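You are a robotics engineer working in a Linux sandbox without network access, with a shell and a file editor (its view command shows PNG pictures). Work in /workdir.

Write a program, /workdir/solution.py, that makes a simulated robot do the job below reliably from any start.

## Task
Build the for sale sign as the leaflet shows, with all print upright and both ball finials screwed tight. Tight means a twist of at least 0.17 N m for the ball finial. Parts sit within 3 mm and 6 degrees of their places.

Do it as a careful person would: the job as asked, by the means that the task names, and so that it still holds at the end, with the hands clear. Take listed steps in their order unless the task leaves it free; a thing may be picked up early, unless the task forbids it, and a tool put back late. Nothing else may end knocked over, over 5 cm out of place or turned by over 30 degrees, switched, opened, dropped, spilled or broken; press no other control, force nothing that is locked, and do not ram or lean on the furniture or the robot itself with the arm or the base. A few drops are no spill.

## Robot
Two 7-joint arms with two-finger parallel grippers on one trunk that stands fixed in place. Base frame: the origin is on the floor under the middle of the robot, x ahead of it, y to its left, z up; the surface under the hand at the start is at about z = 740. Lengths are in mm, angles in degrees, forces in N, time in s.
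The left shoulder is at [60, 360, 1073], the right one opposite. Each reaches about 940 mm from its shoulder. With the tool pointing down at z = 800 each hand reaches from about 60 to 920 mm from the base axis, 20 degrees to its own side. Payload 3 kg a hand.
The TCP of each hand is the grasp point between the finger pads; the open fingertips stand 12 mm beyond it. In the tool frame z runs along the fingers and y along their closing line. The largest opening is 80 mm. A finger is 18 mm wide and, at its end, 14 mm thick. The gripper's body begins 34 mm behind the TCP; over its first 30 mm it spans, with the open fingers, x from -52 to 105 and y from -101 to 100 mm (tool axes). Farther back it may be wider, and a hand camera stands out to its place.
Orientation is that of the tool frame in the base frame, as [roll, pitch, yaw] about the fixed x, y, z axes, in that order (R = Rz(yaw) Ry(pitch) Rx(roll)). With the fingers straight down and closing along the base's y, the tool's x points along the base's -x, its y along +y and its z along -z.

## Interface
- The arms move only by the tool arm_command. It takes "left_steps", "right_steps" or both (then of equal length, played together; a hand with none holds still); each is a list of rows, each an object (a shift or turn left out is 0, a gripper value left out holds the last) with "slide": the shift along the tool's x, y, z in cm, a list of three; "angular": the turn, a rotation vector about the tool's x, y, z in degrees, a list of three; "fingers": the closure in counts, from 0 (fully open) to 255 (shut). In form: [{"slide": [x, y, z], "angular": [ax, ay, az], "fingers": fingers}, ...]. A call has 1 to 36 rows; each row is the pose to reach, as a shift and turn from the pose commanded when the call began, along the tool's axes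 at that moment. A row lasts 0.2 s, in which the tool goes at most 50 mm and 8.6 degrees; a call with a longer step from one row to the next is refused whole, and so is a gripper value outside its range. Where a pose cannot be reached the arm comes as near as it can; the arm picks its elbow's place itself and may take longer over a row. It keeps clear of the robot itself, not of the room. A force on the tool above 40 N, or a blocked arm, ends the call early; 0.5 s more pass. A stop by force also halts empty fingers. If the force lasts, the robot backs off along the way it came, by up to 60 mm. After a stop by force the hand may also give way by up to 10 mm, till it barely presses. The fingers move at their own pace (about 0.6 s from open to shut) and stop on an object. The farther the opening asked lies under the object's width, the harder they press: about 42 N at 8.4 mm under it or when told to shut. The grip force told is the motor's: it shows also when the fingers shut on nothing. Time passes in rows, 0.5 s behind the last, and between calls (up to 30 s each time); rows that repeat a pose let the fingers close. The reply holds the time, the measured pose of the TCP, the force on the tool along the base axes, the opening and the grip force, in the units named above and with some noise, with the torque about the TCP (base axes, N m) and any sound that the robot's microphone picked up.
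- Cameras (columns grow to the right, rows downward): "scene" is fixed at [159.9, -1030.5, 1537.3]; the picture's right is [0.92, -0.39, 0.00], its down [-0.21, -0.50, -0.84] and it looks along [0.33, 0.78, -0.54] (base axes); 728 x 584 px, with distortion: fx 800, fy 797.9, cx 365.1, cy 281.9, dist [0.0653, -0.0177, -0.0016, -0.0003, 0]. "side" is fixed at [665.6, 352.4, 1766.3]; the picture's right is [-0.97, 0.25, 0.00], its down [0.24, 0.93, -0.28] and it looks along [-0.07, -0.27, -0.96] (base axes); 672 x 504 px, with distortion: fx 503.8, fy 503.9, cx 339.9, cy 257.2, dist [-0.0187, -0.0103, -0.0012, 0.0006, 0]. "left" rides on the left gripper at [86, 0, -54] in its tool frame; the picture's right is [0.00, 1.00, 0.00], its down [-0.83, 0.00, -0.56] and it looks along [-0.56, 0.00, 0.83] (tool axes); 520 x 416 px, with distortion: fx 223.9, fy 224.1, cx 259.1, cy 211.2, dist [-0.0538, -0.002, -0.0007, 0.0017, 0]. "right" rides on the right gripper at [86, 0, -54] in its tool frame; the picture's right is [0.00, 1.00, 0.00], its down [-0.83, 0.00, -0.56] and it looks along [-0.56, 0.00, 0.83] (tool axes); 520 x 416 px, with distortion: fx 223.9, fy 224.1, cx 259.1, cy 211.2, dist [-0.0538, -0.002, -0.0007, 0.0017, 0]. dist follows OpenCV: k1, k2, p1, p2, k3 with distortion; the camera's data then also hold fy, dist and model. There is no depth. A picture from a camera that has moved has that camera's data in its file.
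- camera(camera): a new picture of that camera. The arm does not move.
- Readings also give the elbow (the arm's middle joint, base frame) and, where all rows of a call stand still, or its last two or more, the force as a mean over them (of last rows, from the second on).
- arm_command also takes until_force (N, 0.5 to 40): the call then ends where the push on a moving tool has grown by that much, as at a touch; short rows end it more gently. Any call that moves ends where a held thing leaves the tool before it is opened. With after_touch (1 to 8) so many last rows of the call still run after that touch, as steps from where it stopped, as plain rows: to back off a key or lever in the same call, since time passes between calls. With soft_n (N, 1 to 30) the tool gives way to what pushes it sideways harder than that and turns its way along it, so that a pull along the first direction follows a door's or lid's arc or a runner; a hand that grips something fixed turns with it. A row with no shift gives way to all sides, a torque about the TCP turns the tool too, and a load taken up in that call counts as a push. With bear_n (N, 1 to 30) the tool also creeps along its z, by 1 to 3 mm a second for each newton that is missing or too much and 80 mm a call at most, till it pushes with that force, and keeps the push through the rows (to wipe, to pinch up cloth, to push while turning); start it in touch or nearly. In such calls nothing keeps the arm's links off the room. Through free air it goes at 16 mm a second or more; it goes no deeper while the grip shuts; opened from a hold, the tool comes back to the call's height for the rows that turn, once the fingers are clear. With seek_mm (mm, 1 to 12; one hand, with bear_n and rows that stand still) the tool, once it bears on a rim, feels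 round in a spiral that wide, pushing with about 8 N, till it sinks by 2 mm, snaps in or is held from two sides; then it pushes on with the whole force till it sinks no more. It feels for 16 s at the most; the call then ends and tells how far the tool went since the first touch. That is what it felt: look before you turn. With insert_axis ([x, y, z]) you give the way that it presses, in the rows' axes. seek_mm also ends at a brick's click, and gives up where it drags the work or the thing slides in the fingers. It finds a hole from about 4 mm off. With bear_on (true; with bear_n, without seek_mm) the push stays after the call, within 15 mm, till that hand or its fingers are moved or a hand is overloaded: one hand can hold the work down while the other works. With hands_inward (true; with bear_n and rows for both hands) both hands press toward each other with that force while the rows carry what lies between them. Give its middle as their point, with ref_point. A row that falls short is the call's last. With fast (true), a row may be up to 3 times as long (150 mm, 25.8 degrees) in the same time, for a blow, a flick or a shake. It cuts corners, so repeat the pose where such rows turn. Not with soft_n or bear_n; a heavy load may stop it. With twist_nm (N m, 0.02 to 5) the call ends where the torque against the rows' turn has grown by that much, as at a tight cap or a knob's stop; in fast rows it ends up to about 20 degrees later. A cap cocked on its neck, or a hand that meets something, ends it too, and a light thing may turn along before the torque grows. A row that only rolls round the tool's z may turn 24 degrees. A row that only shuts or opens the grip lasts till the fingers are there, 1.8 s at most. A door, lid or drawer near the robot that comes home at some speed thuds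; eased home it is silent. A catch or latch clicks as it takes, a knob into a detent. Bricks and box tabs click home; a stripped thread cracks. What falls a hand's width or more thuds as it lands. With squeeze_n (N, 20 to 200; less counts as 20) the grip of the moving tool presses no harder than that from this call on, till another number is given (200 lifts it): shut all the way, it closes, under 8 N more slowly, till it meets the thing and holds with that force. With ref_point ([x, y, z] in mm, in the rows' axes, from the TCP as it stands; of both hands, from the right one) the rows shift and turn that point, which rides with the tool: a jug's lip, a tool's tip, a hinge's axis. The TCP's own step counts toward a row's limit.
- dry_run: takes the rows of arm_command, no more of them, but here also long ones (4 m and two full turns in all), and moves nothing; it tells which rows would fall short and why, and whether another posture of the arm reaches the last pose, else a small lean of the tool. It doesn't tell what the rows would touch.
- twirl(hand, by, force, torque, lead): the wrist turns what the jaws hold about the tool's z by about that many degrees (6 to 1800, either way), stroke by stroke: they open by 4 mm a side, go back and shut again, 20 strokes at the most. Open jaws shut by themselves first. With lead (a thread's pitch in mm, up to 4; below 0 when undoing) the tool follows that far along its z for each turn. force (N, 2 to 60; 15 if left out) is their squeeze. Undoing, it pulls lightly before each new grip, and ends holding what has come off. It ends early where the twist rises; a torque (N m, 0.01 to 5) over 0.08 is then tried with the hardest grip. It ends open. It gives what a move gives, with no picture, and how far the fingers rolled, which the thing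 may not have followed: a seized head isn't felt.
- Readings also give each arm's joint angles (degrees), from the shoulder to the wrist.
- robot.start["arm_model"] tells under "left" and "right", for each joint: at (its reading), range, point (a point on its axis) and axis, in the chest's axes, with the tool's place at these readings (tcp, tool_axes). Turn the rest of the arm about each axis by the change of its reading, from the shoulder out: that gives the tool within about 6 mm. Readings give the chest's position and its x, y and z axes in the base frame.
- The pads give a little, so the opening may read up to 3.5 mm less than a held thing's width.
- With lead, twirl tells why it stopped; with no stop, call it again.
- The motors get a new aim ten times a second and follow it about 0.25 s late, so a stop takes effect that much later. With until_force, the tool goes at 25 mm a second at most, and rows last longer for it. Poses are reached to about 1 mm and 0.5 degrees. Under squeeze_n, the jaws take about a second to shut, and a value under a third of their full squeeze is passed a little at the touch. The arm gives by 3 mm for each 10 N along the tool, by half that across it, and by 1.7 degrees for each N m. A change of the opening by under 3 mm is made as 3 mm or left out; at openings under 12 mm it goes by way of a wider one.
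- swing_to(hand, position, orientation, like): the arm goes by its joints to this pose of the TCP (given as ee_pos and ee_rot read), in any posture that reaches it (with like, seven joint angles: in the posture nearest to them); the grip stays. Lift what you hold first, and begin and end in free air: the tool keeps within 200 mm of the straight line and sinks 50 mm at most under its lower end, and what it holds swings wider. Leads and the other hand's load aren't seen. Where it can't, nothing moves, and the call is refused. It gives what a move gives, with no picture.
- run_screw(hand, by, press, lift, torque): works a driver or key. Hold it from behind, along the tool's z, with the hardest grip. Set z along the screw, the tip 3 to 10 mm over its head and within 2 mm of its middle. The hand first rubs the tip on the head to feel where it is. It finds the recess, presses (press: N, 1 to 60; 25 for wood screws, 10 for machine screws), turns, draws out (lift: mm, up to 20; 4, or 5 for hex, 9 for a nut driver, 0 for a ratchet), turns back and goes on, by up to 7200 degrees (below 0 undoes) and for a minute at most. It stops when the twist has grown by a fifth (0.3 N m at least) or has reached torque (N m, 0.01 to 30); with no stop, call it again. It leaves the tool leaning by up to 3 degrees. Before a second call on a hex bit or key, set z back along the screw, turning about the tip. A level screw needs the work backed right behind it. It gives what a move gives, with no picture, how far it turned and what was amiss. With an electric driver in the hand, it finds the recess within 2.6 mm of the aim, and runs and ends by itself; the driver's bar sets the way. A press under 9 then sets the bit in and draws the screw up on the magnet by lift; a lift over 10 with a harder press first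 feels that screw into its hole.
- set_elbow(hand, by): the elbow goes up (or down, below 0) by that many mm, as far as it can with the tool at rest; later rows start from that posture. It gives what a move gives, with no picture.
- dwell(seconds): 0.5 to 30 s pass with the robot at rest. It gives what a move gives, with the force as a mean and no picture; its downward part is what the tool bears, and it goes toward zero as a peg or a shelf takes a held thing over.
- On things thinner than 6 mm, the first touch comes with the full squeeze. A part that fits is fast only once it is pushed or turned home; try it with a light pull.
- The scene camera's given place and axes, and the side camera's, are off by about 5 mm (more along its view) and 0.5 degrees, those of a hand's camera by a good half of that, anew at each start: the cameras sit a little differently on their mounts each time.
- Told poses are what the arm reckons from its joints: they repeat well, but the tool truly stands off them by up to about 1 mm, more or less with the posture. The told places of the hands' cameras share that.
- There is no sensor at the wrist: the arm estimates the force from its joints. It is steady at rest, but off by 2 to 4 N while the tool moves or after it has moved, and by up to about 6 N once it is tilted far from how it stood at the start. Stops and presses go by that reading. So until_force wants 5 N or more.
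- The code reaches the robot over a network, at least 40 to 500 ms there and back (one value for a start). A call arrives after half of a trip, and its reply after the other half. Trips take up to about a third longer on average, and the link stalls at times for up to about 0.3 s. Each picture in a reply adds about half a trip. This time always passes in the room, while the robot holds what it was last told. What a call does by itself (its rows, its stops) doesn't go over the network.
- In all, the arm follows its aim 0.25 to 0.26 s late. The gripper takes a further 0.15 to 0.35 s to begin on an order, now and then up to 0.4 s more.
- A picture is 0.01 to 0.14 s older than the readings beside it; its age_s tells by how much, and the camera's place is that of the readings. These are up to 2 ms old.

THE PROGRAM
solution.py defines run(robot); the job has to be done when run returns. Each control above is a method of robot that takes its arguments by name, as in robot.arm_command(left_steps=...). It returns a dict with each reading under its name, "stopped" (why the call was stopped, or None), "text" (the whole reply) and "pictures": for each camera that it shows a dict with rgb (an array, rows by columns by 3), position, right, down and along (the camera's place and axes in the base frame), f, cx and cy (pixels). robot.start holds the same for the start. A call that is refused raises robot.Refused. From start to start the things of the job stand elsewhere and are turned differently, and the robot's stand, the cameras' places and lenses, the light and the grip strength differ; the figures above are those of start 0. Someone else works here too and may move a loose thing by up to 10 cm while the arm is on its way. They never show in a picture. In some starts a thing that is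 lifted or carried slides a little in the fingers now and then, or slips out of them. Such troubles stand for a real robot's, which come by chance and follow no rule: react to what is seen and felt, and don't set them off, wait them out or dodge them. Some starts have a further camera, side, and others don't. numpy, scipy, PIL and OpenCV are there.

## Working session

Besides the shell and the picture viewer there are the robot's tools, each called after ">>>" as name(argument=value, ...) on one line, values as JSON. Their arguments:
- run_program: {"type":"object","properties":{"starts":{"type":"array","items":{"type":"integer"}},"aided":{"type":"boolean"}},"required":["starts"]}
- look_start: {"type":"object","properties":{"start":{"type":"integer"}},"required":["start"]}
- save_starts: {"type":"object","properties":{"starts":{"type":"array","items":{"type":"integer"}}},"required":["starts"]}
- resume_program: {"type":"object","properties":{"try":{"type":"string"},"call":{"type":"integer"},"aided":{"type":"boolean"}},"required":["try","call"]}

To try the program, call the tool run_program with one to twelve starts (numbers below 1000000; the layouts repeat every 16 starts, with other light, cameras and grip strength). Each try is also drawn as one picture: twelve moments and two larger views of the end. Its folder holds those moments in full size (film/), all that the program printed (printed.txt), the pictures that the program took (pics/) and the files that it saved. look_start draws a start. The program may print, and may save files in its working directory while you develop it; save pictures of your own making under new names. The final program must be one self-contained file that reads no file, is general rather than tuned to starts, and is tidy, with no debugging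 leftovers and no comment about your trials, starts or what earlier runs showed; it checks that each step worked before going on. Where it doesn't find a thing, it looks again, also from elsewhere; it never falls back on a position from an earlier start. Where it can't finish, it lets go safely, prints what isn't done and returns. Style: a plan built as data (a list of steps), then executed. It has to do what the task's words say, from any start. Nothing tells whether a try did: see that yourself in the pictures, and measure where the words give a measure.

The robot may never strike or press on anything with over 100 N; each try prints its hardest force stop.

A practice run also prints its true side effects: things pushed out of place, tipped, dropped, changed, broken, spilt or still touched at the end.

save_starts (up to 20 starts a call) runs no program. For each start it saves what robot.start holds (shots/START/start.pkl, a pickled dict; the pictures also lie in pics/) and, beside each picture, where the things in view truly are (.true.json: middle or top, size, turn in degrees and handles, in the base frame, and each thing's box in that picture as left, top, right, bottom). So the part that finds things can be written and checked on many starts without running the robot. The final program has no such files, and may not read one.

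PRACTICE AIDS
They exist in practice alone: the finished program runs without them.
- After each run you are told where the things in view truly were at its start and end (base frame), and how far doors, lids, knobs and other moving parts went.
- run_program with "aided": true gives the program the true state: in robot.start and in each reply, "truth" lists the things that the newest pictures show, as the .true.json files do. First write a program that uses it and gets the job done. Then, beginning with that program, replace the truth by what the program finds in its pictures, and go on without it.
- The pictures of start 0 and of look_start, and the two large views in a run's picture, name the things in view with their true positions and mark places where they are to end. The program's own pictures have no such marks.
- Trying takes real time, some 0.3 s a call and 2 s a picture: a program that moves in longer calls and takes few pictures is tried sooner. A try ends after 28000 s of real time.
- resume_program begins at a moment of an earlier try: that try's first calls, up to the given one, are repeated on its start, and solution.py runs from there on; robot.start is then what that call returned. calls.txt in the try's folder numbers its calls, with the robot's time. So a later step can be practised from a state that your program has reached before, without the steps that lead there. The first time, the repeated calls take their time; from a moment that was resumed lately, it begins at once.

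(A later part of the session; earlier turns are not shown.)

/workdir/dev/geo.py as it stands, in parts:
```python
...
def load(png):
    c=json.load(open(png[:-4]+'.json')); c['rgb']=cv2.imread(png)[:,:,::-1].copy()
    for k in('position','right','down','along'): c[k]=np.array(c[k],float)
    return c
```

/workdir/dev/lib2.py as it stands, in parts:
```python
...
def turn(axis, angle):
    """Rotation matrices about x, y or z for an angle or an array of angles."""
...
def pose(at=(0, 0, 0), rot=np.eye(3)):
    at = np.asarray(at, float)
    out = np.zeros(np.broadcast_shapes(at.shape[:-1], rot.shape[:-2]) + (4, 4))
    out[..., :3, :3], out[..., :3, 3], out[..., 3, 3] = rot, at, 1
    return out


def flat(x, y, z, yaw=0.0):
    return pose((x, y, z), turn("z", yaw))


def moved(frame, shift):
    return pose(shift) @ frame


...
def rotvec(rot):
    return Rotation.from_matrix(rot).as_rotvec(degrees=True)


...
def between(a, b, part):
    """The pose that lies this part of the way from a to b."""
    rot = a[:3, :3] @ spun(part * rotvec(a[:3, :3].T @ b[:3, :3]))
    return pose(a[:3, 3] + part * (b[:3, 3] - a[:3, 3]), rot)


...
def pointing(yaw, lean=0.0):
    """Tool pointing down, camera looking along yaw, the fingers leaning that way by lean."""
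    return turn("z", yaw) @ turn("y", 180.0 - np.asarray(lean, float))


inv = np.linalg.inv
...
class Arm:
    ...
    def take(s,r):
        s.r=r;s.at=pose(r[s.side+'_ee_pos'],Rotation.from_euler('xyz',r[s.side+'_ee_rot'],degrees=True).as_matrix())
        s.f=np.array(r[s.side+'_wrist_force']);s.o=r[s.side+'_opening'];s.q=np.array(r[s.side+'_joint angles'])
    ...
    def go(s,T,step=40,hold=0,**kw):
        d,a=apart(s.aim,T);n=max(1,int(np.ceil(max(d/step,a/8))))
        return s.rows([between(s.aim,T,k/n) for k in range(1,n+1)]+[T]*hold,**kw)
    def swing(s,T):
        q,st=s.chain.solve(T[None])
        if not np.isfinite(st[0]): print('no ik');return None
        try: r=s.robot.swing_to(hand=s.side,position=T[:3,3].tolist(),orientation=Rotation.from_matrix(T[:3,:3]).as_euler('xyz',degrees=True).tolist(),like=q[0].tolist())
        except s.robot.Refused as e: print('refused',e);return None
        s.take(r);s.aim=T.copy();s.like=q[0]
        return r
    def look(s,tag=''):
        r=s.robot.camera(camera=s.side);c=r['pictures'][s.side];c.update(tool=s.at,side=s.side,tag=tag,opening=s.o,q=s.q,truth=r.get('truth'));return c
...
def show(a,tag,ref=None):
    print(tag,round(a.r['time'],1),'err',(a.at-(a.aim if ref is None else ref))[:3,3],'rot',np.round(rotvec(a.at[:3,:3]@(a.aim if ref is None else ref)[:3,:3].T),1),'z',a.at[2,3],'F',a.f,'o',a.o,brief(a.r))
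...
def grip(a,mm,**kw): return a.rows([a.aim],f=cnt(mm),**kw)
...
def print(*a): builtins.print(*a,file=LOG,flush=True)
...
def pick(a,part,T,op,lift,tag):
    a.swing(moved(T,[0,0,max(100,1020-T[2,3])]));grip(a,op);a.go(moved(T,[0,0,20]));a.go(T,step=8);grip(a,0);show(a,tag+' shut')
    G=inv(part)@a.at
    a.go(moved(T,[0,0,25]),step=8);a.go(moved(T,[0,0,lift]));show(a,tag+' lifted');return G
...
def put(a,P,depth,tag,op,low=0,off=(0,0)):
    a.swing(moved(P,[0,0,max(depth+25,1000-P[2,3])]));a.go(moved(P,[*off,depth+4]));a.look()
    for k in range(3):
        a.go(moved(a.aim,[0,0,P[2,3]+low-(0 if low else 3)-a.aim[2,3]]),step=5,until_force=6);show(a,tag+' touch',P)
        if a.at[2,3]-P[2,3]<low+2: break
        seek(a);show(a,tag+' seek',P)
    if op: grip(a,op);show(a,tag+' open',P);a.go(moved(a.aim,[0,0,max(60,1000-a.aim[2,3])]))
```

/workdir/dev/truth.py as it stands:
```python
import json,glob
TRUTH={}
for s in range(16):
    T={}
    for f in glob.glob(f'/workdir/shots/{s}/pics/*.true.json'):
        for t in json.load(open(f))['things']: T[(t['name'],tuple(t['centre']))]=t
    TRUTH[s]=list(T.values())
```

```bash
cd /workdir && cat > dev/topview.py <<'E'
import sys;sys.path.insert(0,'dev')
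from truth import TRUTH
import numpy as np,cv2
ims=[]
col={'sign base':(0,0,0),'phone strip':(0,200,220),'for sale panel':(120,30,0),'open house plate':(0,0,200),'top rail':(150,150,150),'card holder':(200,0,200),'business card pack':(200,120,0),'ball finial':(0,120,200),'grooved post':(100,100,100),'desk pen':(120,30,0)}
for L in range(16):
    im=np.full((330,500,3),255,np.uint8);s=.42
    def px(p): return (int(250-p[1]*s),int(325-(p[0]-280)*s))
    for g in(1,-1):
        cv2.circle(im,px((60,360*g)),int(790*s),(200,255,200),1)
    for t in TRUTH[L]:
        c=np.array(t['centre'][:2]);a=np.radians(t['yaw']);R=np.array([[np.cos(a),-np.sin(a)],[np.sin(a),np.cos(a)]]);w,h=t['size'][:2]
        if t['name']=='ball finial': w=39
        P=[px(c+R@np.array([i*w/2,j*h/2])) for i,j in((-1,-1),(1,-1),(1,1),(-1,1))]
        cv2.polylines(im,[np.array(P)],True,col.get(t['name'],(0,150,0)),1)
        if t['name']=='sign base':
            for x in(-88,88): cv2.circle(im,px(c+R@np.array([x,40])),4,(0,0,255),-1)
            cv2.circle(im,px(c+R@np.array([138,-40])),3,(255,0,0),-1)
        if t['name']=='ball finial': cv2.circle(im,px(c+R@np.array([10,0])),3,(0,120,200),-1)
    cv2.putText(im,str(L),(5,25),0,.8,(0,0,255),2);cv2.rectangle(im,(0,0),(499,329),(0,0,0),1)
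    ims.append(im)
cv2.imwrite('tmp/top.png',np.vstack([np.hstack(ims[4*k:4*k+4]) for k in range(4)]))
E
python3 dev/topview.py; python3 -c "
import pickle,numpy as np,cv2
s=pickle.load(open('runs/007_start5/survey.pkl','rb'))
ims=[c['rgb'][:,:,::-1] for c in s][:12]
cv2.imwrite('tmp/a.png',np.vstack([np.hstack(ims[4*k:4*k+4]) for k in range(3)]))
import sys;sys.path.insert(0,'dev')
from truth import TRUTH
print(set(t['name'] for L in TRUTH for t in TRUTH[L]))
"
```

```text
{'slotted panel holder', 'desk pen', 'phone strip', 'top rail', 'card holder', 'for sale panel', 'ball finial', 'orange feature tile', 'grooved post', 'open house plate', 'sign base', 'business card pack', 'green feature tile', 'fan blade', 'teal feature tile'}
```

View /workdir/tmp/top.png

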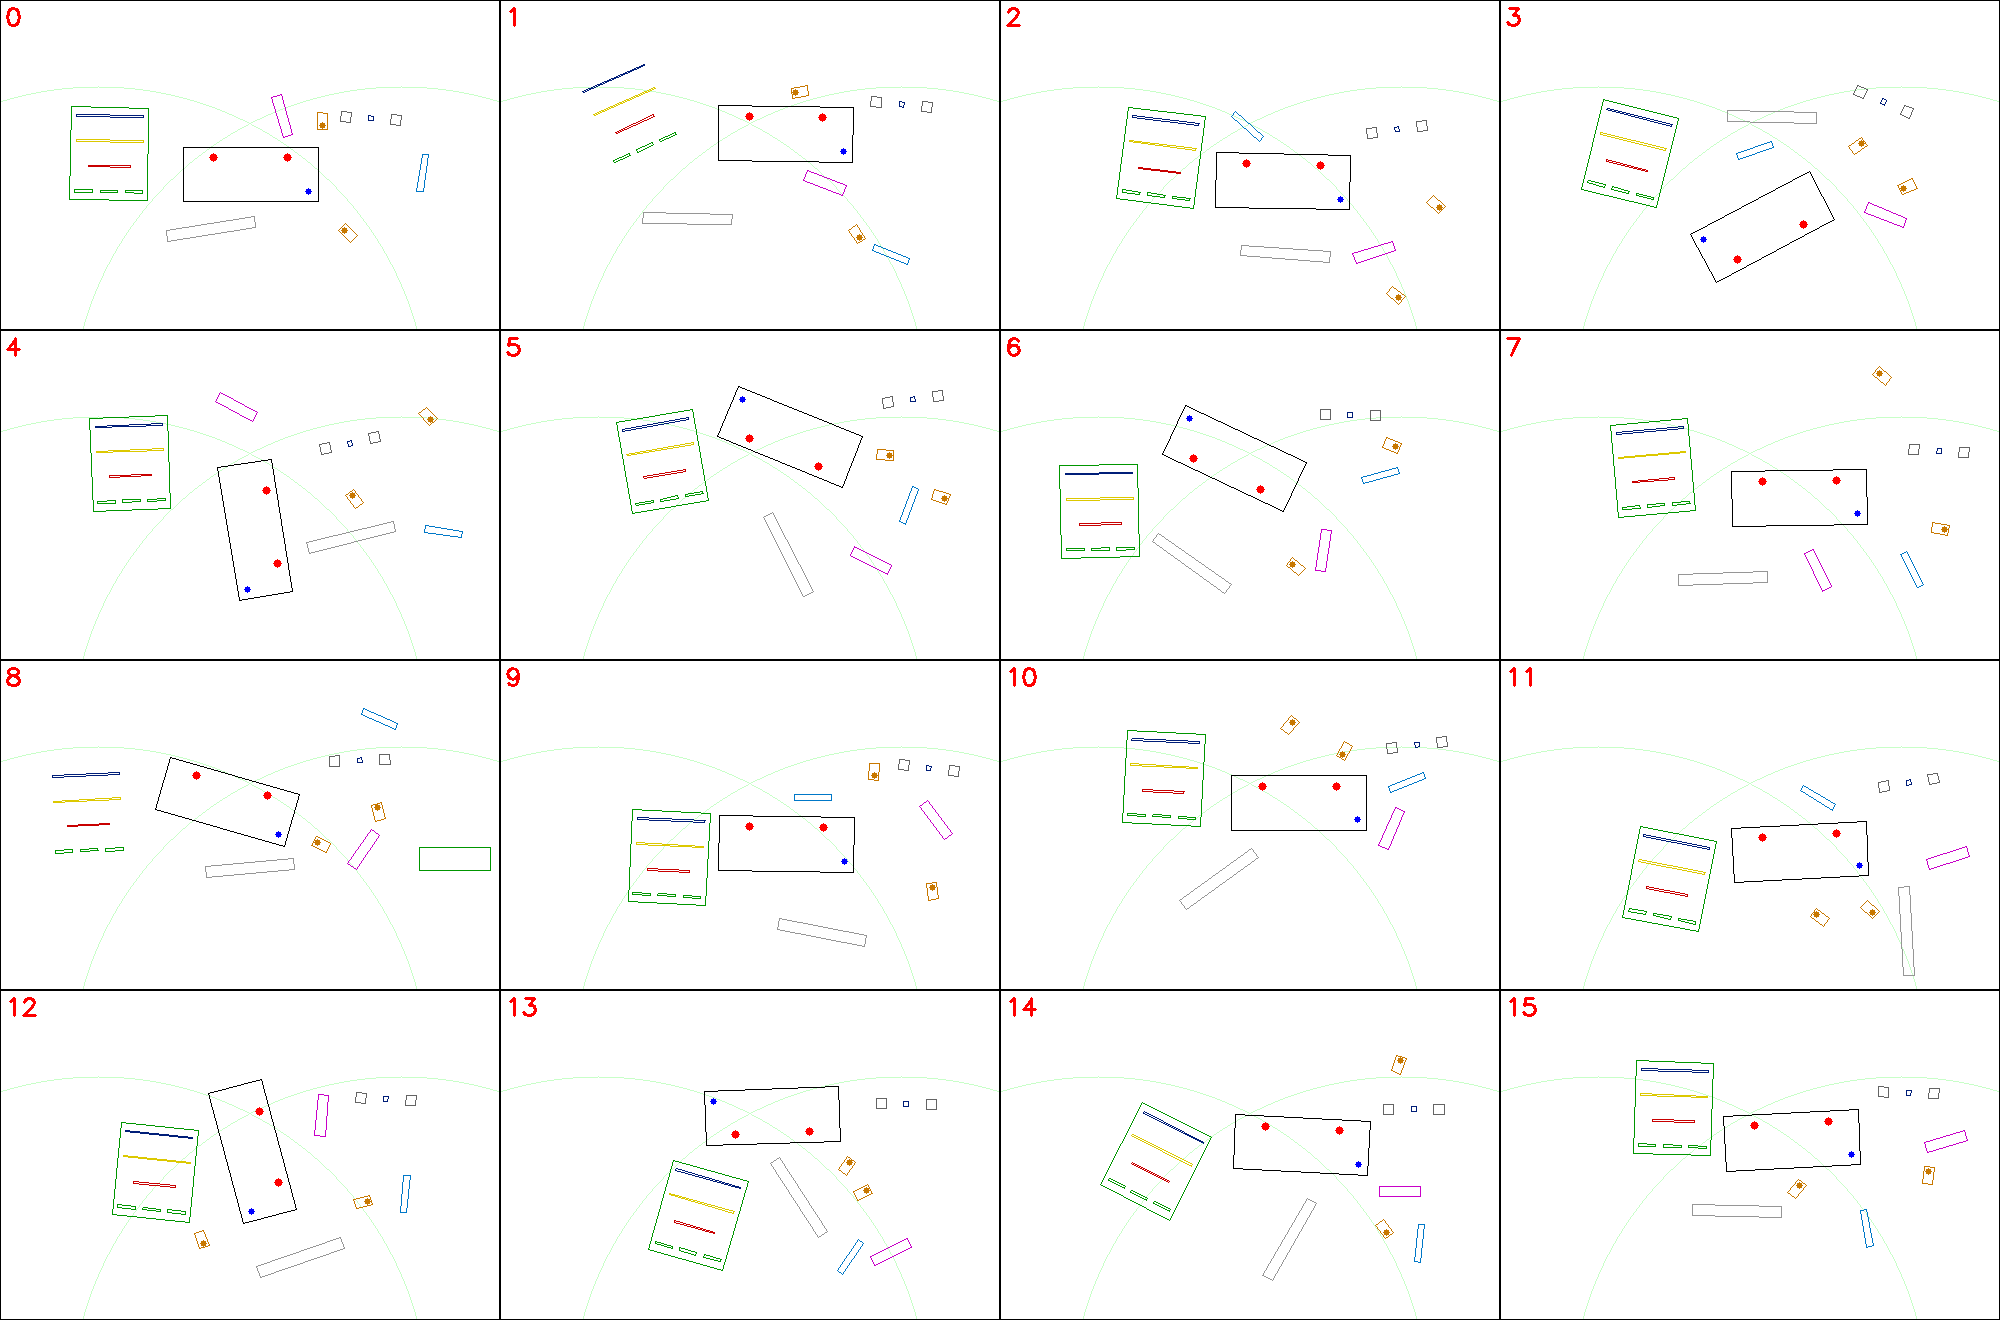

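View /workdir/tmp/a.png

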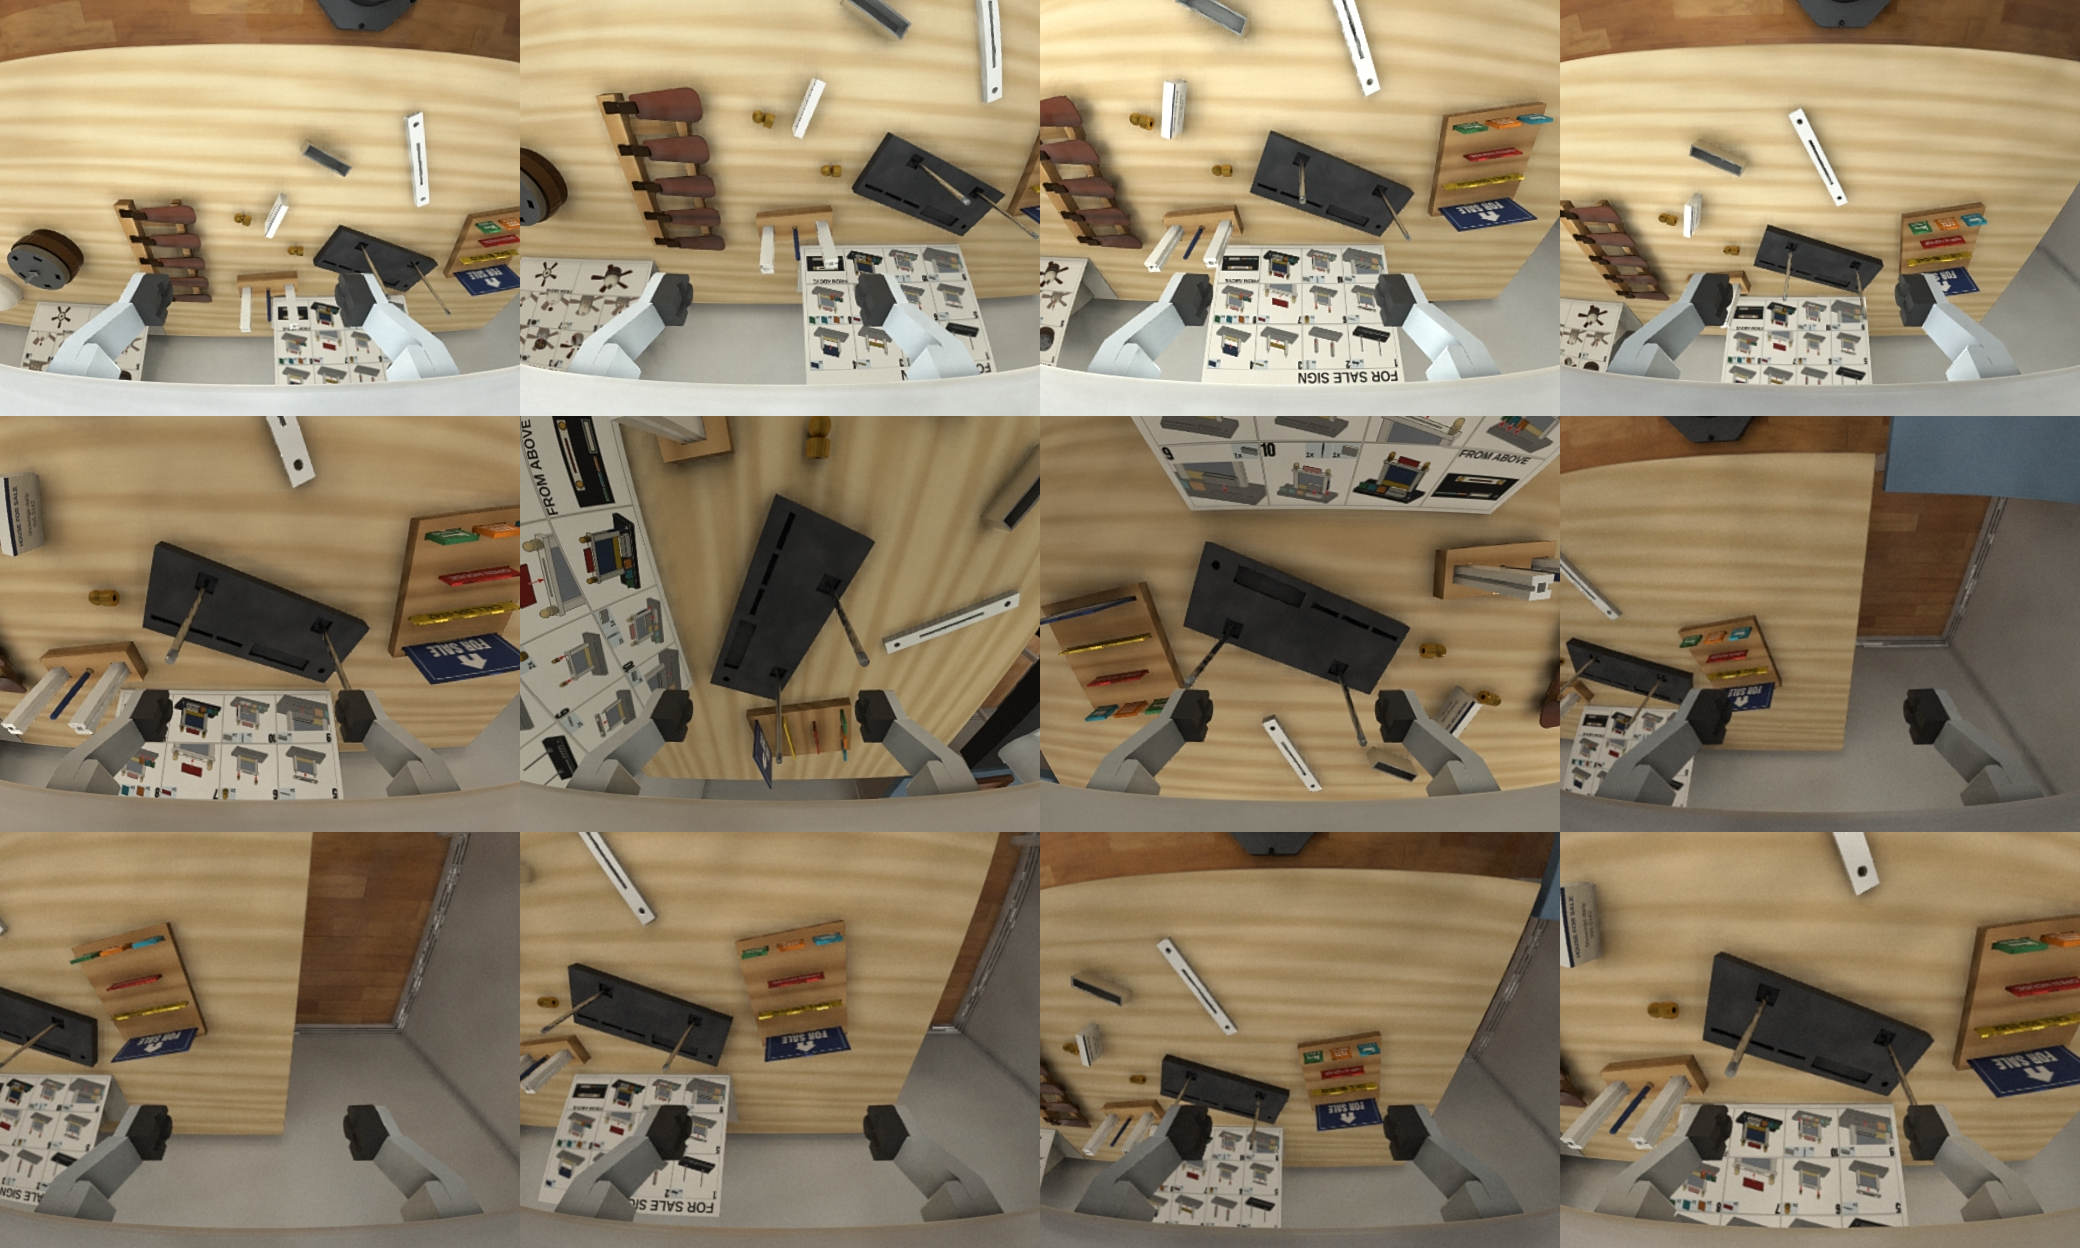

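```bash
cd /workdir && diff dev/lib2.py solution.py; cat runs/009_start0/log.txt | cut -c1-220 | head -60; tail -5 runs/009_start0/calls.txt; cat runs/009_start0/calls.txt | cut -c1-90 | head -60
```

```text
223a224,234
> def run(robot):
>     print(list(robot.start))
>     L=Arm(robot,'left');R=Arm(robot,'right')
>     grip(R,45);show(R,'open');R.look()
>     R.go(R.aim@pose([0,0,-40]));R.look();R.go(moved(R.aim,[0,0,80]))
>     P=B@pose([88,40,170.5+14],pointing(90))
>     R.swing(moved(P,[0,0,60]));R.look();R.go(P,step=15);show(R,'around',P)
>     for k in range(3):
>         r=robot.twirl(hand='right',by=1800,force=20,torque=0.25,lead=1.25);R.take(r);R.aim=R.at.copy();show(R,'twirl',P);print(R.q,r['right_ft_torque'],[k for k in r if not k.startswith(('left_','right_'))])
>         if r['stopped']: break
>     R.go(moved(R.aim,[0,0,60]));R.look()
post shut 9.9 err [0.2 0.  0.1] rot [ 0.1  0.1 -0. ] z 873.1 F [-0.1  0.   0.8] o 24.0 
post lifted 13.2 err [-0.2 -0.2 -0.8] rot [ 0.   0.2 -0. ] z 1052.2 F [-0.3 -0.8 -0.2] o 24.0 
STOP stopped in row 34 (right hand): the force on the tool changed by as much as was asked; the commanded pose now lies on the row's line, as far along as the tool got []
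post touch 24.1 err [ 0.1 -0.1  1.3] rot [ 0.3  0.1 -0. ] z 879.9 F [-0.2  0.1  0.1] o 24.0 stopped in row 34 (right hand): the force on the tool changed by as much as was asked; the commanded pose now lies on the row's 
post open 25.5 err [ 0.1 -0.1  1.3] rot [ 0.3  0.1 -0. ] z 879.9 F [-0.2 -0.1  0.2] o 40.0 
post shut 35.7 err [-0.1 -0.4  0.1] rot [-0.  -0.1 -0.1] z 873.1 F [ 0.5 -0.3  1.6] o 24.0 
post lifted 38.9 err [-0.1  0.  -0.4] rot [-0.   0.  -0.1] z 1052.6 F [ 0.1 -0.1 -0.8] o 24.0 
STOP stopped in row 34 (right hand): the force on the tool changed by as much as was asked; the commanded pose now lies on the row's line, as far along as the tool got []
post touch 50.3 err [0.4 0.2 1.2] rot [0.2 0.1 0.1] z 879.8 F [-0.5  0.2  1.1] o 24.0 stopped in row 34 (right hand): the force on the tool changed by as much as was asked; the commanded pose now lies on the row's line, 
post open 51.7 err [0.4 0.2 1.2] rot [0.1 0.1 0.1] z 879.8 F [-0.6  0.1  0.9] o 40.0 
STOP stopped in row 6 (left hand): the force on the tool passed its limit at 40 N (the readings are from after the stop); the commanded pose is now the measured one []
STOP stopped in row 5 (left hand): the force on the tool passed its limit at 45 N (the readings are from after the stop); the commanded pose is now the measured one []
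strip shut 67.2 err [-0.8  0.   1. ] rot [-0.4  0.9 -0.1] z 805.5 F [-0.3 -1.2  5.9] o 0.0 stops so far: 2, the hardest at 45 N
strip lifted 70.1 err [ 2.6  1.7 -1. ] rot [-0.6  1.2 -0.2] z 952.0 F [ 0.   1.  -0.2] o 0.0 stops so far: 2, the hardest at 45 N
strip touch 78.5 err [-0.3  0.2 49.4] rot [0.  0.2 0.1] z 872.9 F [-0.7 -1.   0.5] o 0.0 stops so far: 2, the hardest at 45 N
strip open 79.9 err [-0.4  0.2 49.6] rot [0.  0.2 0.1] z 873.1 F [-0.7 -1.1  0.6] o 20.0 stops so far: 2, the hardest at 45 N
panel shut 89.5 err [ 5.7 -0.4 19.8] rot [ 0.3 -1.4 -0.2] z 850.8 F [ 1.1 -1.7 29.4] o 0.0 stops so far: 2, the hardest at 45 N
panel lifted 92.8 err [-0.2 -0.2  0.5] rot [ 0.   0.  -0.2] z 1011.5 F [ 0.1 -1.2 -0.5] o 0.0 stops so far: 2, the hardest at 45 N
panel touch 101.9 err [ 0.  -0.3 -2.9] rot [-0.   0.1  0.1] z 897.9 F [-2.2 -0.6  0.4] o 0.0 stops so far: 2, the hardest at 45 N
panel open 103.3 err [-0.1 -0.4 -2.9] rot [0.1 0.1 0.1] z 897.9 F [-2.2 -0.4  0.4] o 20.0 stops so far: 2, the hardest at 45 N
rail shut 115.8 err [-0.1  0.2  0. ] rot [ 0.1 -0.2 -0. ] z 753.5 F [-0.1 -0.7  0.5] o 25.4 stops so far: 2, the hardest at 45 N
rail lifted 119.2 err [-0.3  0.2 -0.8] rot [ 0.2 -0.1 -0.1] z 952.7 F [-0.6 -0.4 -1.1] o 25.4 stops so far: 2, the hardest at 45 N
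STOP stopped in row 7 (left hand): the force on the tool changed by as much as was asked; the commanded pose now lies on the row's line, as far along as the tool got []
rail touch 125.9 err [-0.1 -0.3  0. ] rot [-0.1 -0.2 -0.1] z 902.5 F [-0.7  0.5  1.3] o 25.4 stops so far: 2, the hardest at 45 N | stopped in row 7 (left hand): the force on the tool changed by as much as was asked; the
rail open 127.5 err [ 0.  -0.2  0. ] rot [ 0.  -0.2 -0.1] z 902.5 F [-0.6  0.7  1.3] o 44.4 stops so far: 2, the hardest at 45 N
finial shut 140.8 err [0.4 0.1 1. ] rot [ 0.1 -0.1  0.1] z 755.0 F [ 0.6 -1.3  3.3] o 23.2 stops so far: 2, the hardest at 45 N
finial lifted 144.2 err [-0.4 -0.5  0.1] rot [0.  0.1 0. ] z 954.1 F [-1.5 -0.3 -1.9] o 23.2 stops so far: 2, the hardest at 45 N
0 [ 0.  -0.7 -0.7] [-0.   0.7 -0.7] [4.9]
30 [ 0.4 -0.6 -0.7] [-0.4  0.6 -0.7] [2.]
60 [ 0.6 -0.3 -0.7] [-0.6  0.3 -0.7] [1.2]
90 [ 0.7  0.  -0.7] [-0.7 -0.  -0.7] [0.9]
120 [ 0.6  0.4 -0.7] [-0.6 -0.4 -0.7] [1.1]
150 [ 0.3  0.6 -0.7] [-0.3 -0.6 -0.7] [0.6]
180 [-0.   0.7 -0.7] [ 0.  -0.7 -0.7] [0.3]
210 [-0.4  0.6 -0.7] [ 0.4 -0.6 -0.7] [0.2]
240 [-0.6  0.3 -0.7] [ 0.6 -0.3 -0.7] [0.1]
270 [-0.7 -0.  -0.7] [ 0.7  0.  -0.7] [inf]
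300 [-0.6 -0.4 -0.7] [ 0.6  0.4 -0.7] [inf]
330 [-0.3 -0.6 -0.7] [ 0.3  0.6 -0.7] [inf]
STOP stopped in row 5 (right hand): the force on the tool changed by as much as was asked; the commanded pose now lies on the row's line, as far along as the tool got []
fin touch 152.3 err [ 0.6  0.2 -1. ] rot [ 0.3 -0.2 -0.1] z 925.4 F [-0.6  0.2  0.6] o 23.2 stops so far: 2, the hardest at 45 N | stopped in row 5 (right hand): the force on the tool changed by as much as was asked; the
STOP stopped in row 2 (right hand): it sank and bears again, or is held from two sides; the commanded pose is now the measured one []
fin seek 157.5 err [ 0.8  0.1 -3.3] rot [ 0.1 -0.2  0.1] z 923.1 F [-1.4 -0.4  0.4] o 23.2 the right tool went since the first touch: [0.6, 0.3, 0.1] | stops so far: 2, the hardest at 45 N | stopped in row 2 (right hand)
78 150.0 s arm_command
79 150.3 s camera
80 152.3 s arm_command
81 157.5 s arm_command
82 157.8 s camera
1 1.9 s swing_to
2 3.9 s swing_to
3 5.5 s arm_command
4 7.1 s arm_command
5 8.5 s arm_command
6 9.9 s arm_command
7 11.6 s arm_command
8 13.2 s arm_command
9 14.7 s swing_to
10 15.8 s arm_command
11 16.1 s camera
12 24.1 s arm_command
13 25.5 s arm_command
14 27.1 s arm_command
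15 29.5 s swing_to
16 31.3 s arm_command
17 32.9 s arm_command
18 34.3 s arm_command
19 35.7 s arm_command
20 37.3 s arm_command
21 38.9 s arm_command
22 41.0 s swing_to
23 42.0 s arm_command
24 42.2 s camera
25 50.3 s arm_command
26 51.7 s arm_command
27 53.3 s arm_command
28 56.7 s swing_to
29 60.2 s swing_to
30 61.8 s arm_command
31 64.0 s arm_command
32 65.8 s arm_command
33 67.2 s arm_command
34 68.4 s arm_command
35 70.1 s arm_command
36 72.6 s swing_to
37 74.0 s arm_command
38 74.3 s camera
39 78.5 s arm_command
40 79.9 s arm_command
41 81.5 s arm_command
42 83.8 s swing_to
43 84.9 s arm_command
44 86.7 s arm_command
45 88.1 s arm_command
46 89.5 s arm_command
47 91.2 s arm_command
48 92.8 s arm_command
49 95.5 s swing_to
50 96.6 s arm_command
51 97.0 s camera
52 101.9 s arm_command
53 103.3 s arm_command
54 104.7 s arm_command
55 109.3 s swing_to
56 110.7 s arm_command
57 113.1 s arm_command
58 114.5 s arm_command
59 115.8 s arm_command
60 117.4 s arm_command
```

```bash
cd /workdir && ls runs/009_start0 runs/010_start0; cat dev/m4.py; cat dev/m3.py; python3 -c "
import sys;sys.path.insert(0,'dev')
from truth import TRUTH
for L in (3,7,10):
    print(L)
    for t in TRUTH[L]: print('   ',t['name'],t['centre'],t['yaw'])
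"; tail -n 32 runs/009_start0/solution.py
```

```text
runs/009_start0:
calls.txt
film
film.png
log.txt
pics
printed.txt
solution.py

runs/010_start0:
calls.txt
film
film.png
log.txt
pics
printed.txt
solution.py
from meas import *
Pc=pickle.load(open('../runs/005_start0/hand.pkl','rb'));x=np.load('x1.npy')
def cut(i,ex,res=.6,w=330,h=380):
    c=Pc[i];org=c['op']+c['oR']@np.array([0,0,-160.])
    im=rectify(c,x[10:16],org,c['oR'][:,ex],-c['oR'][:,2],w,h,res)[:,:,::-1].copy()
    for u in range(-160,161,20):
        X=int((u+w/2)/res);cv2.line(im,(X,0),(X,im.shape[0]),(0,0,255) if u==0 else (255,160,160),1) if u%40==0 else 0;cv2.putText(im,str(u),(X-10,12),0,.35,(0,0,255))
    for v in range(-20,341,20):
        Y=int((h/2-(v-160))/res);cv2.line(im,(0,Y),(im.shape[1],Y),(255,160,160),1) if v%40==0 else 0;cv2.putText(im,str(-v),(2,Y),0,.35,(0,0,255))
    print(c['oq'],c['position'],c['op'])
    return im
cv2.imwrite('../tmp/a.png',np.hstack([cut(0,0),cut(1,1),cut(3,1)]))
from meas import *
Pc=pickle.load(open('../runs/004_start0/close0.pkl','rb'));x=np.load('x1.npy')
M=lambda c:(x[4:10] if c['side']=='right' else x[10:16])
def ax(a): a=np.radians(a);return np.array([np.cos(a),np.sin(a),0]),np.array([-np.sin(a),np.cos(a),0])
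def cut(i,org,ex,ey,w,h,res=.125,lo=0,hi=255):
    im=rectify(Pc[i],M(Pc[i]),np.array(org,float),ex,ey,w,h,res);im=np.clip((im.astype(float)-lo)*255/(hi-lo),0,255).astype(np.uint8)[:,:,::-1].copy()
    for u in range(-200,201,5):
        X=int((u+w/2)/res);Y=int((h/2-u)/res);L=14 if u%10==0 else 7
        cv2.line(im,(X,0),(X,L),(0,0,255));cv2.line(im,(0,Y),(L,Y),(0,0,255))
        if u%10==0: cv2.putText(im,str(u),(X-10,26),0,.35,(0,0,255));cv2.putText(im,str(u),(15,Y+4),0,.35,(0,0,255))
    return im
Z=np.array([0,0,1.])
r1=np.hstack([cut(13,[776,-229,883],*ax(-94),40,40,lo=100,hi=220),cut(15,[768,-348,883],*ax(-94),40,40,lo=100,hi=220),cut(11,[499,-233,752],*ax(46),50,40),cut(7,[677,-90,904],ax(-90)[0],Z,30,40)])
r2=cut(8,[509,93,754],*ax(-81),224,36,.175,lo=40,hi=230)
r3=np.hstack([cut(16,[777,-77,774],*ax(16),110,40),cut(10,np.array([499,-233,752])-ax(46)[0]*19.5,ax(46)[1],Z,50,40)])
r4=cut(6,[509,93,754],*ax(-81),224,36,.175,lo=40,hi=230)
cv2.imwrite('../tmp/a.png',np.vstack([r[:,:1280] for r in(r1,r2,r4,r3)]))
3
    sign base [513.0, -30.0, 827.0] 118.0
    phone strip [717.0, 278.0, 762.0] -104.0
    for sale panel [775.0, 263.0, 792.0] -104.0
    open house plate [659.0, 293.0, 765.0] -104.0
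    green feature tile [586.0, 250.0, 769.0] -104.0
    teal feature tile [616.0, 366.0, 769.0] -104.0
    orange feature tile [601.0, 308.0, 769.0] -104.0
    grooved post [834.0, -263.0, 816.0] -113.0
    grooved post [788.0, -374.0, 816.0] -113.0
    top rail [775.0, -52.0, 747.0] 89.0
    card holder [541.0, -323.0, 757.0] 68.0
    business card pack [696.0, -12.0, 765.0] 108.0
    desk pen [811.0, -318.0, 806.0] -113.0
    ball finial [609.0, -375.0, 752.0] 114.0
    ball finial [706.0, -257.0, 752.0] -55.0
    slotted panel holder [688.0, 286.0, 750.0] -104.0
7
    sign base [654.0, -118.0, 827.0] -89.0
    phone strip [756.0, 234.0, 762.0] -85.0
    for sale panel [815.0, 239.0, 792.0] -85.0
    open house plate [696.0, 229.0, 765.0] -85.0
    green feature tile [641.0, 164.0, 769.0] -85.0
    teal feature tile [631.0, 283.0, 769.0] -85.0
    orange feature tile [636.0, 224.0, 769.0] -85.0
    grooved post [769.0, -391.0, 816.0] -93.0
    grooved post [762.0, -510.0, 816.0] -93.0
    top rail [462.0, 65.0, 747.0] -88.0
    card holder [482.0, -162.0, 757.0] 26.0
    business card pack [483.0, -386.0, 765.0] 27.0
    desk pen [766.0, -451.0, 806.0] -93.0
    ball finial [580.0, -453.0, 752.0] -99.0
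    ball finial [944.0, -315.0, 752.0] 48.0
    slotted panel holder [726.0, 231.0, 750.0] -85.0
10
    sign base [713.0, -117.0, 827.0] -90.0
    phone strip [801.0, 204.0, 762.0] -93.0
    for sale panel [861.0, 201.0, 792.0] -93.0
    open house plate [741.0, 207.0, 765.0] -93.0
    green feature tile [678.0, 150.0, 769.0] -93.0
    teal feature tile [685.0, 270.0, 769.0] -93.0
    orange feature tile [682.0, 210.0, 769.0] -93.0
    grooved post [845.0, -339.0, 816.0] -84.0
    grooved post [859.0, -458.0, 816.0] -84.0
    top rail [532.0, 74.0, 747.0] 126.0
    card holder [653.0, -337.0, 757.0] 157.0
    business card pack [762.0, -374.0, 765.0] 112.0
    desk pen [852.0, -398.0, 806.0] -84.0
    ball finial [898.0, -95.0, 752.0] -40.0
    ball finial [837.0, -225.0, 752.0] 151.0
    slotted panel holder [771.0, 205.0, 750.0] -93.0
def put(a,P,depth,tag,op,low=0,off=(0,0)):
    a.swing(moved(P,[0,0,max(depth+25,1000-P[2,3])]));a.go(moved(P,[*off,depth+4]));a.look()
    for k in range(3):
        a.go(moved(a.aim,[0,0,P[2,3]+low-(0 if low else 3)-a.aim[2,3]]),step=5,until_force=6);show(a,tag+' touch',P)
        if a.at[2,3]-P[2,3]<low+2: break
        seek(a);show(a,tag+' seek',P)
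    if op: grip(a,op);show(a,tag+' open',P);a.go(moved(a.aim,[0,0,max(60,1000-a.aim[2,3])]))
def run(robot):
    L=Arm(robot,'left');R=Arm(robot,'right')
    PL=pose([380,520,1100],pointing(0));PR=pose([380,-520,1100],pointing(0))
    L.swing(PL)
    for (x,y),s in (((775.5,-229.3),88),((767.5,-348),-88)):
        part=flat(x,y,750,-94);G=pick(R,part,part@pose([0,0,123],pointing(90)),40,180,'post')
        put(R,B@flat(s,40,15.5)@G,158.5,'post',40)
    R.swing(PR)
    RK=flat(688,335,740,-91)
    part=RK@flat(0,30,6);G=pick(L,part,part@pose([10,0,27],pointing(180,-20)),20,180,'strip')
    put(L,B@flat(0,40,24)@G,125,'strip',20,low=50)
    part=RK@flat(0,90,6);G=pick(L,part,part@pose([0,0,85],pointing(180,-10)),20,180,'panel')
    put(L,B@flat(0,40,56)@G,93,'panel',20)
    part=flat(509,93,740,-81);G=pick(L,part,part@pose([0,0,13.5],pointing(0,0)),45,200,'rail')
    put(L,B@flat(0,40,149)@G,25,'rail',45)
    L.swing(PL)
    c=np.array([499,-233,752.]);Rf=turn('z',46)@turn('y',90);part=pose(c-Rf[:,2]*19.5,Rf)
    T=pose(carry(part,[0,0,12])+[0,0,2],pointing(46,-45))
    G=pick(R,part,T,45,200,'finial');R.look()
    for yaw in range(0,360,30):
        P=B@flat(88,40,174,yaw)@G;print(yaw,P[:3,2],P[:3,0],R.chain.solve(P[None])[1])
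    best=max(range(0,360,15),key=lambda yaw:(B@flat(88,40,174,yaw)@G)[0,2]);P=B@flat(88,40,174,best)@G
    R.swing(moved(P,[0,0,40]));R.go(moved(P,[0,0,4]));R.look()
    R.go(moved(P,[0,0,-12]),step=2,until_force=6);show(R,'fin touch',P)
    seek(R);show(R,'fin seek',P);R.look()
```

```bash
cd /workdir && cat dev/lib2.py > solution.py && cat >> solution.py <<'E'
def both(robot,L,R,PL,PR,**kw):
    def rows(a,P):
        return [{'slide':((inv(a.aim)@T)[:3,3]/10).tolist(),'angular':rotvec((inv(a.aim)@T)[:3,:3]).tolist()} for T in P]
    r=robot.arm_command(left_steps=rows(L,PL),right_steps=rows(R,PR),**kw)
    for a,P in((L,PL),(R,PR)): a.take(r);a.aim=a.at.copy() if r['stopped'] else P[-1];show(a,'both')
def drag(robot):
    L=Arm(robot,'left');R=Arm(robot,'right')
    L.swing(pose([380,520,1100],pointing(0)))
    B=flat(654,-118,740,-89)
    GL=pose([-88,40,160],pointing(0,-25));GR=pose([88,40,160],pointing(180,-25))
    GL=pose([-88,40,160],pointing(0,0)@turn('z',0));
    GL=pose([-88,40,160],pointing(180,0))
    GL=pose([-88,40,160],pointing(0,25));GR=pose([88,40,160],pointing(180,25))
    GL=pose([-88,40,160],turn('y',0)@pointing(180,-25));GR=pose([88,40,160],pointing(0,-25))
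    for a,G in((L,GL),(R,GR)):
        print(a.side,(B@G)[:3,2],(B@G)[:3,0])
        a.swing(moved(B@G,[0,0,80]));grip(a,40);a.go(B@G,step=15);grip(a,0);show(a,'rod')
    B2=flat(620,-30,740,-55)
    P=[between(B,B2,k/30) for k in range(1,31)]
    both(robot,L,R,[p@GL for p in P],[p@GR for p in P])
    for a in(L,R): grip(a,40)
    for a in(L,R): a.go(moved(a.aim,[0,0,80]))
def run(robot):
    base=[t for t in robot.start['truth'] if t['name']=='sign base'][0]
    if base['centre'][1]<-100: return drag(robot)
    L=Arm(robot,'left');R=Arm(robot,'right')
    PL=pose([380,520,1100],pointing(0));PR=pose([380,-520,1100],pointing(0))
    L.swing(PL)
    for (x,y),s in (((775.5,-229.3),88),((767.5,-348),-88)):
        part=flat(x,y,750,-94);G=pick(R,part,part@pose([0,0,123],pointing(90)),40,180,'post')
        put(R,B@flat(s,40,15.5)@G,158.5,'post',40)
    R.swing(PR)
    RK=flat(688,335,740,-91)
    part=RK@flat(0,30,6);G=pick(L,part,part@pose([-75,0,27],pointing(0,50)),20,180,'strip');L.look()
    spot=flat(500,300,740,-90)
    put(L,spot@G,0,'strip table',20)
    G=pick(L,spot,spot@pose([10,0,27],pointing(180,-20)),20,180,'strip2');L.look()
    put(L,B@flat(0,40,24)@G,125,'strip',20,low=45);L.look()
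    part=RK@flat(0,90,6);G=pick(L,part,part@pose([0,0,87],pointing(0,0)),20,180,'panel')
    put(L,B@flat(0,40,56)@G,93,'panel',20);L.look()
    for x0,x1 in((60,-128),(-60,-78),(0,-28)):
        part=RK@flat(x0,-90,6)
        T=part@pose([0,0,48],pointing(-90,0))
        L.swing(moved(T,[0,0,200]));grip(L,48);L.go(moved(T,[0,0,20]));L.look();L.go(T,step=8);grip(L,0);show(L,'tile shut');G=inv(part)@L.at
        L.go(moved(T,[0,0,25]),step=8);L.go(moved(T,[0,0,200]))
        put(L,B@flat(x1,-40,10)@G,14,'tile',46)
    L.swing(PL)
    part=flat(777,-77,740,16-180)
    G=pick(R,part,part@pose([40,0,30],pointing(180,45)),40,200,'holder')
    put(R,B@flat(58,-40,10)@G,14,'holder',40)
    part=flat(642,-411,740,-8-180)
    G=pick(R,part,part@pose([36,0,44],pointing(180,45)),40,200,'pack')
    put(R,B@flat(58,-40,15)@G,35,'pack',30)
    part=flat(771.5,-288.6,746,-94)
    G=pick(R,part,part@pose([0,0,114],pointing(0,0)),30,200,'pen')
    put(R,B@flat(138,-40,4)@G@pose(rot=turn('z',-90)),20,'pen',30)
E
cp solution.py dev/test11.py
```

```text
(no output)
```

>>> run_program(starts=[0,7], aided=true)

```text
start 0: the program ran to its end; ended at 439 s after 170 calls; force stops 7, the hardest at 52 N; side effects: none; picture: runs/011_start0/film.png
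truly, at the start (base frame, mm): sign base middle [638.0, -2.0, 827.0], turned -90.0 degrees; phone strip middle [718.0, 334.0, 762.0], turned -91.0 degrees; for sale panel middle [778.0, 333.0, 792.0], turned -91.0 degrees; open house plate middle [658.0, 335.0, 765.0], turned -91.0 degrees; green feature tile middle [597.0, 276.0, 769.0], turned -91.0 degrees; teal feature tile middle [599.0, 396.0, 769.0], turned -91.0 degrees; orange feature tile middle [598.0, 336.0, 769.0], turned -91.0 degrees; grooved post middle [776.0, -229.0, 816.0], turned -94.0 degrees; grooved post middle [768.0, -348.0, 816.0], turned -94.0 degrees; top rail middle [509.0, 93.0, 747.0], turned -81.0 degrees; card holder middle [777.0, -77.0, 757.0], turned 16.0 degrees; business card pack middle [642.0, -411.0, 765.0], turned -8.0 degrees; desk pen middle [772.0, -288.0, 806.0], turned -94.0 degrees; ball finial middle [499.0, -233.0, 752.0], turned 46.0 degrees; ball finial middle [765.0, -173.0, 752.0], turned 178.0 degrees; slotted panel holder middle [688.0, 335.0, 750.0], turned -91.0 degrees
truly, at the end (base frame, mm): sign base middle [637.0, -2.0, 827.0], turned -89.0 degrees; phone strip middle [677.0, -1.0, 780.0], turned -89.0 degrees; for sale panel middle [676.0, -1.0, 842.0], turned -89.0 degrees; open house plate middle [658.0, 335.0, 765.0], turned -91.0 degrees; green feature tile middle [595.0, 125.0, 775.0], turned -89.0 degrees; teal feature tile middle [639.0, 76.0, 767.0], turned -78.0 degrees; orange feature tile middle [614.0, 23.0, 787.0], turned -91.0 degrees; grooved post middle [678.0, -89.0, 822.0], turned -87.0 degrees; grooved post middle [675.0, 87.0, 822.0], turned -91.0 degrees; top rail middle [509.0, 93.0, 747.0], turned -81.0 degrees; card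 holder middle [777.0, -77.0, 757.0], turned 16.0 degrees; business card pack middle [642.0, -411.0, 765.0], turned -8.0 degrees; desk pen middle [602.0, -142.0, 804.0], turned 1.0 degrees; ball finial middle [499.0, -233.0, 752.0], turned 46.0 degrees; ball finial middle [765.0, -173.0, 752.0], turned 178.0 degrees; post holder middle [772.0, -288.0, 754.0], turned -94.0 degrees

start 7: the program ran to its end; ended at 32 s after 14 calls; force stops 0; side effects: none; picture: runs/011_start7/film.png
truly, at the start (base frame, mm): sign base middle [654.0, -118.0, 827.0], turned -89.0 degrees; phone strip middle [756.0, 234.0, 762.0], turned -85.0 degrees; for sale panel middle [815.0, 239.0, 792.0], turned -85.0 degrees; open house plate middle [696.0, 229.0, 765.0], turned -85.0 degrees; green feature tile middle [641.0, 164.0, 769.0], turned -85.0 degrees; teal feature tile middle [631.0, 283.0, 769.0], turned -85.0 degrees; orange feature tile middle [636.0, 224.0, 769.0], turned -85.0 degrees; grooved post middle [769.0, -391.0, 816.0], turned -93.0 degrees; grooved post middle [762.0, -510.0, 816.0], turned -93.0 degrees; top rail middle [462.0, 65.0, 747.0], turned -88.0 degrees; card holder middle [482.0, -162.0, 757.0], turned 26.0 degrees; business card pack middle [483.0, -386.0, 765.0], turned 27.0 degrees; desk pen middle [766.0, -451.0, 806.0], turned -93.0 degrees; ball finial middle [580.0, -453.0, 752.0], turned -99.0 degrees; ball finial middle [944.0, -315.0, 752.0], turned 48.0 degrees; slotted panel holder middle [726.0, 231.0, 750.0], turned -85.0 degrees
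truly, at the end (base frame, mm): sign base middle [624.0, -35.0, 827.0], turned -55.0 degrees; phone strip middle [756.0, 234.0, 762.0], turned -85.0 degrees; for sale panel middle [815.0, 239.0, 792.0], turned -85.0 degrees; open house plate middle [696.0, 229.0, 765.0], turned -85.0 degrees; green feature tile middle [641.0, 164.0, 769.0], turned -85.0 degrees; teal feature tile middle [631.0, 283.0, 769.0], turned -85.0 degrees; orange feature tile middle [636.0, 224.0, 769.0], turned -85.0 degrees; grooved post middle [769.0, -391.0, 816.0], turned -93.0 degrees; grooved post middle [762.0, -510.0, 816.0], turned -93.0 degrees; top rail middle [462.0, 65.0, 747.0], turned -88.0 degrees; card holder middle [482.0, -162.0, 757.0], turned 26.0 degrees; business card pack middle [483.0, -386.0, 765.0], turned 27.0 degrees; desk pen middle [766.0, -451.0, 806.0], turned -93.0 degrees; ball finial middle [580.0, -453.0, 752.0], turned -99.0 degrees; ball finial middle [944.0, -315.0, 752.0], turned 48.0 degrees; slotted panel holder middle [726.0, 231.0, 750.0], turned -85.0 degrees
```

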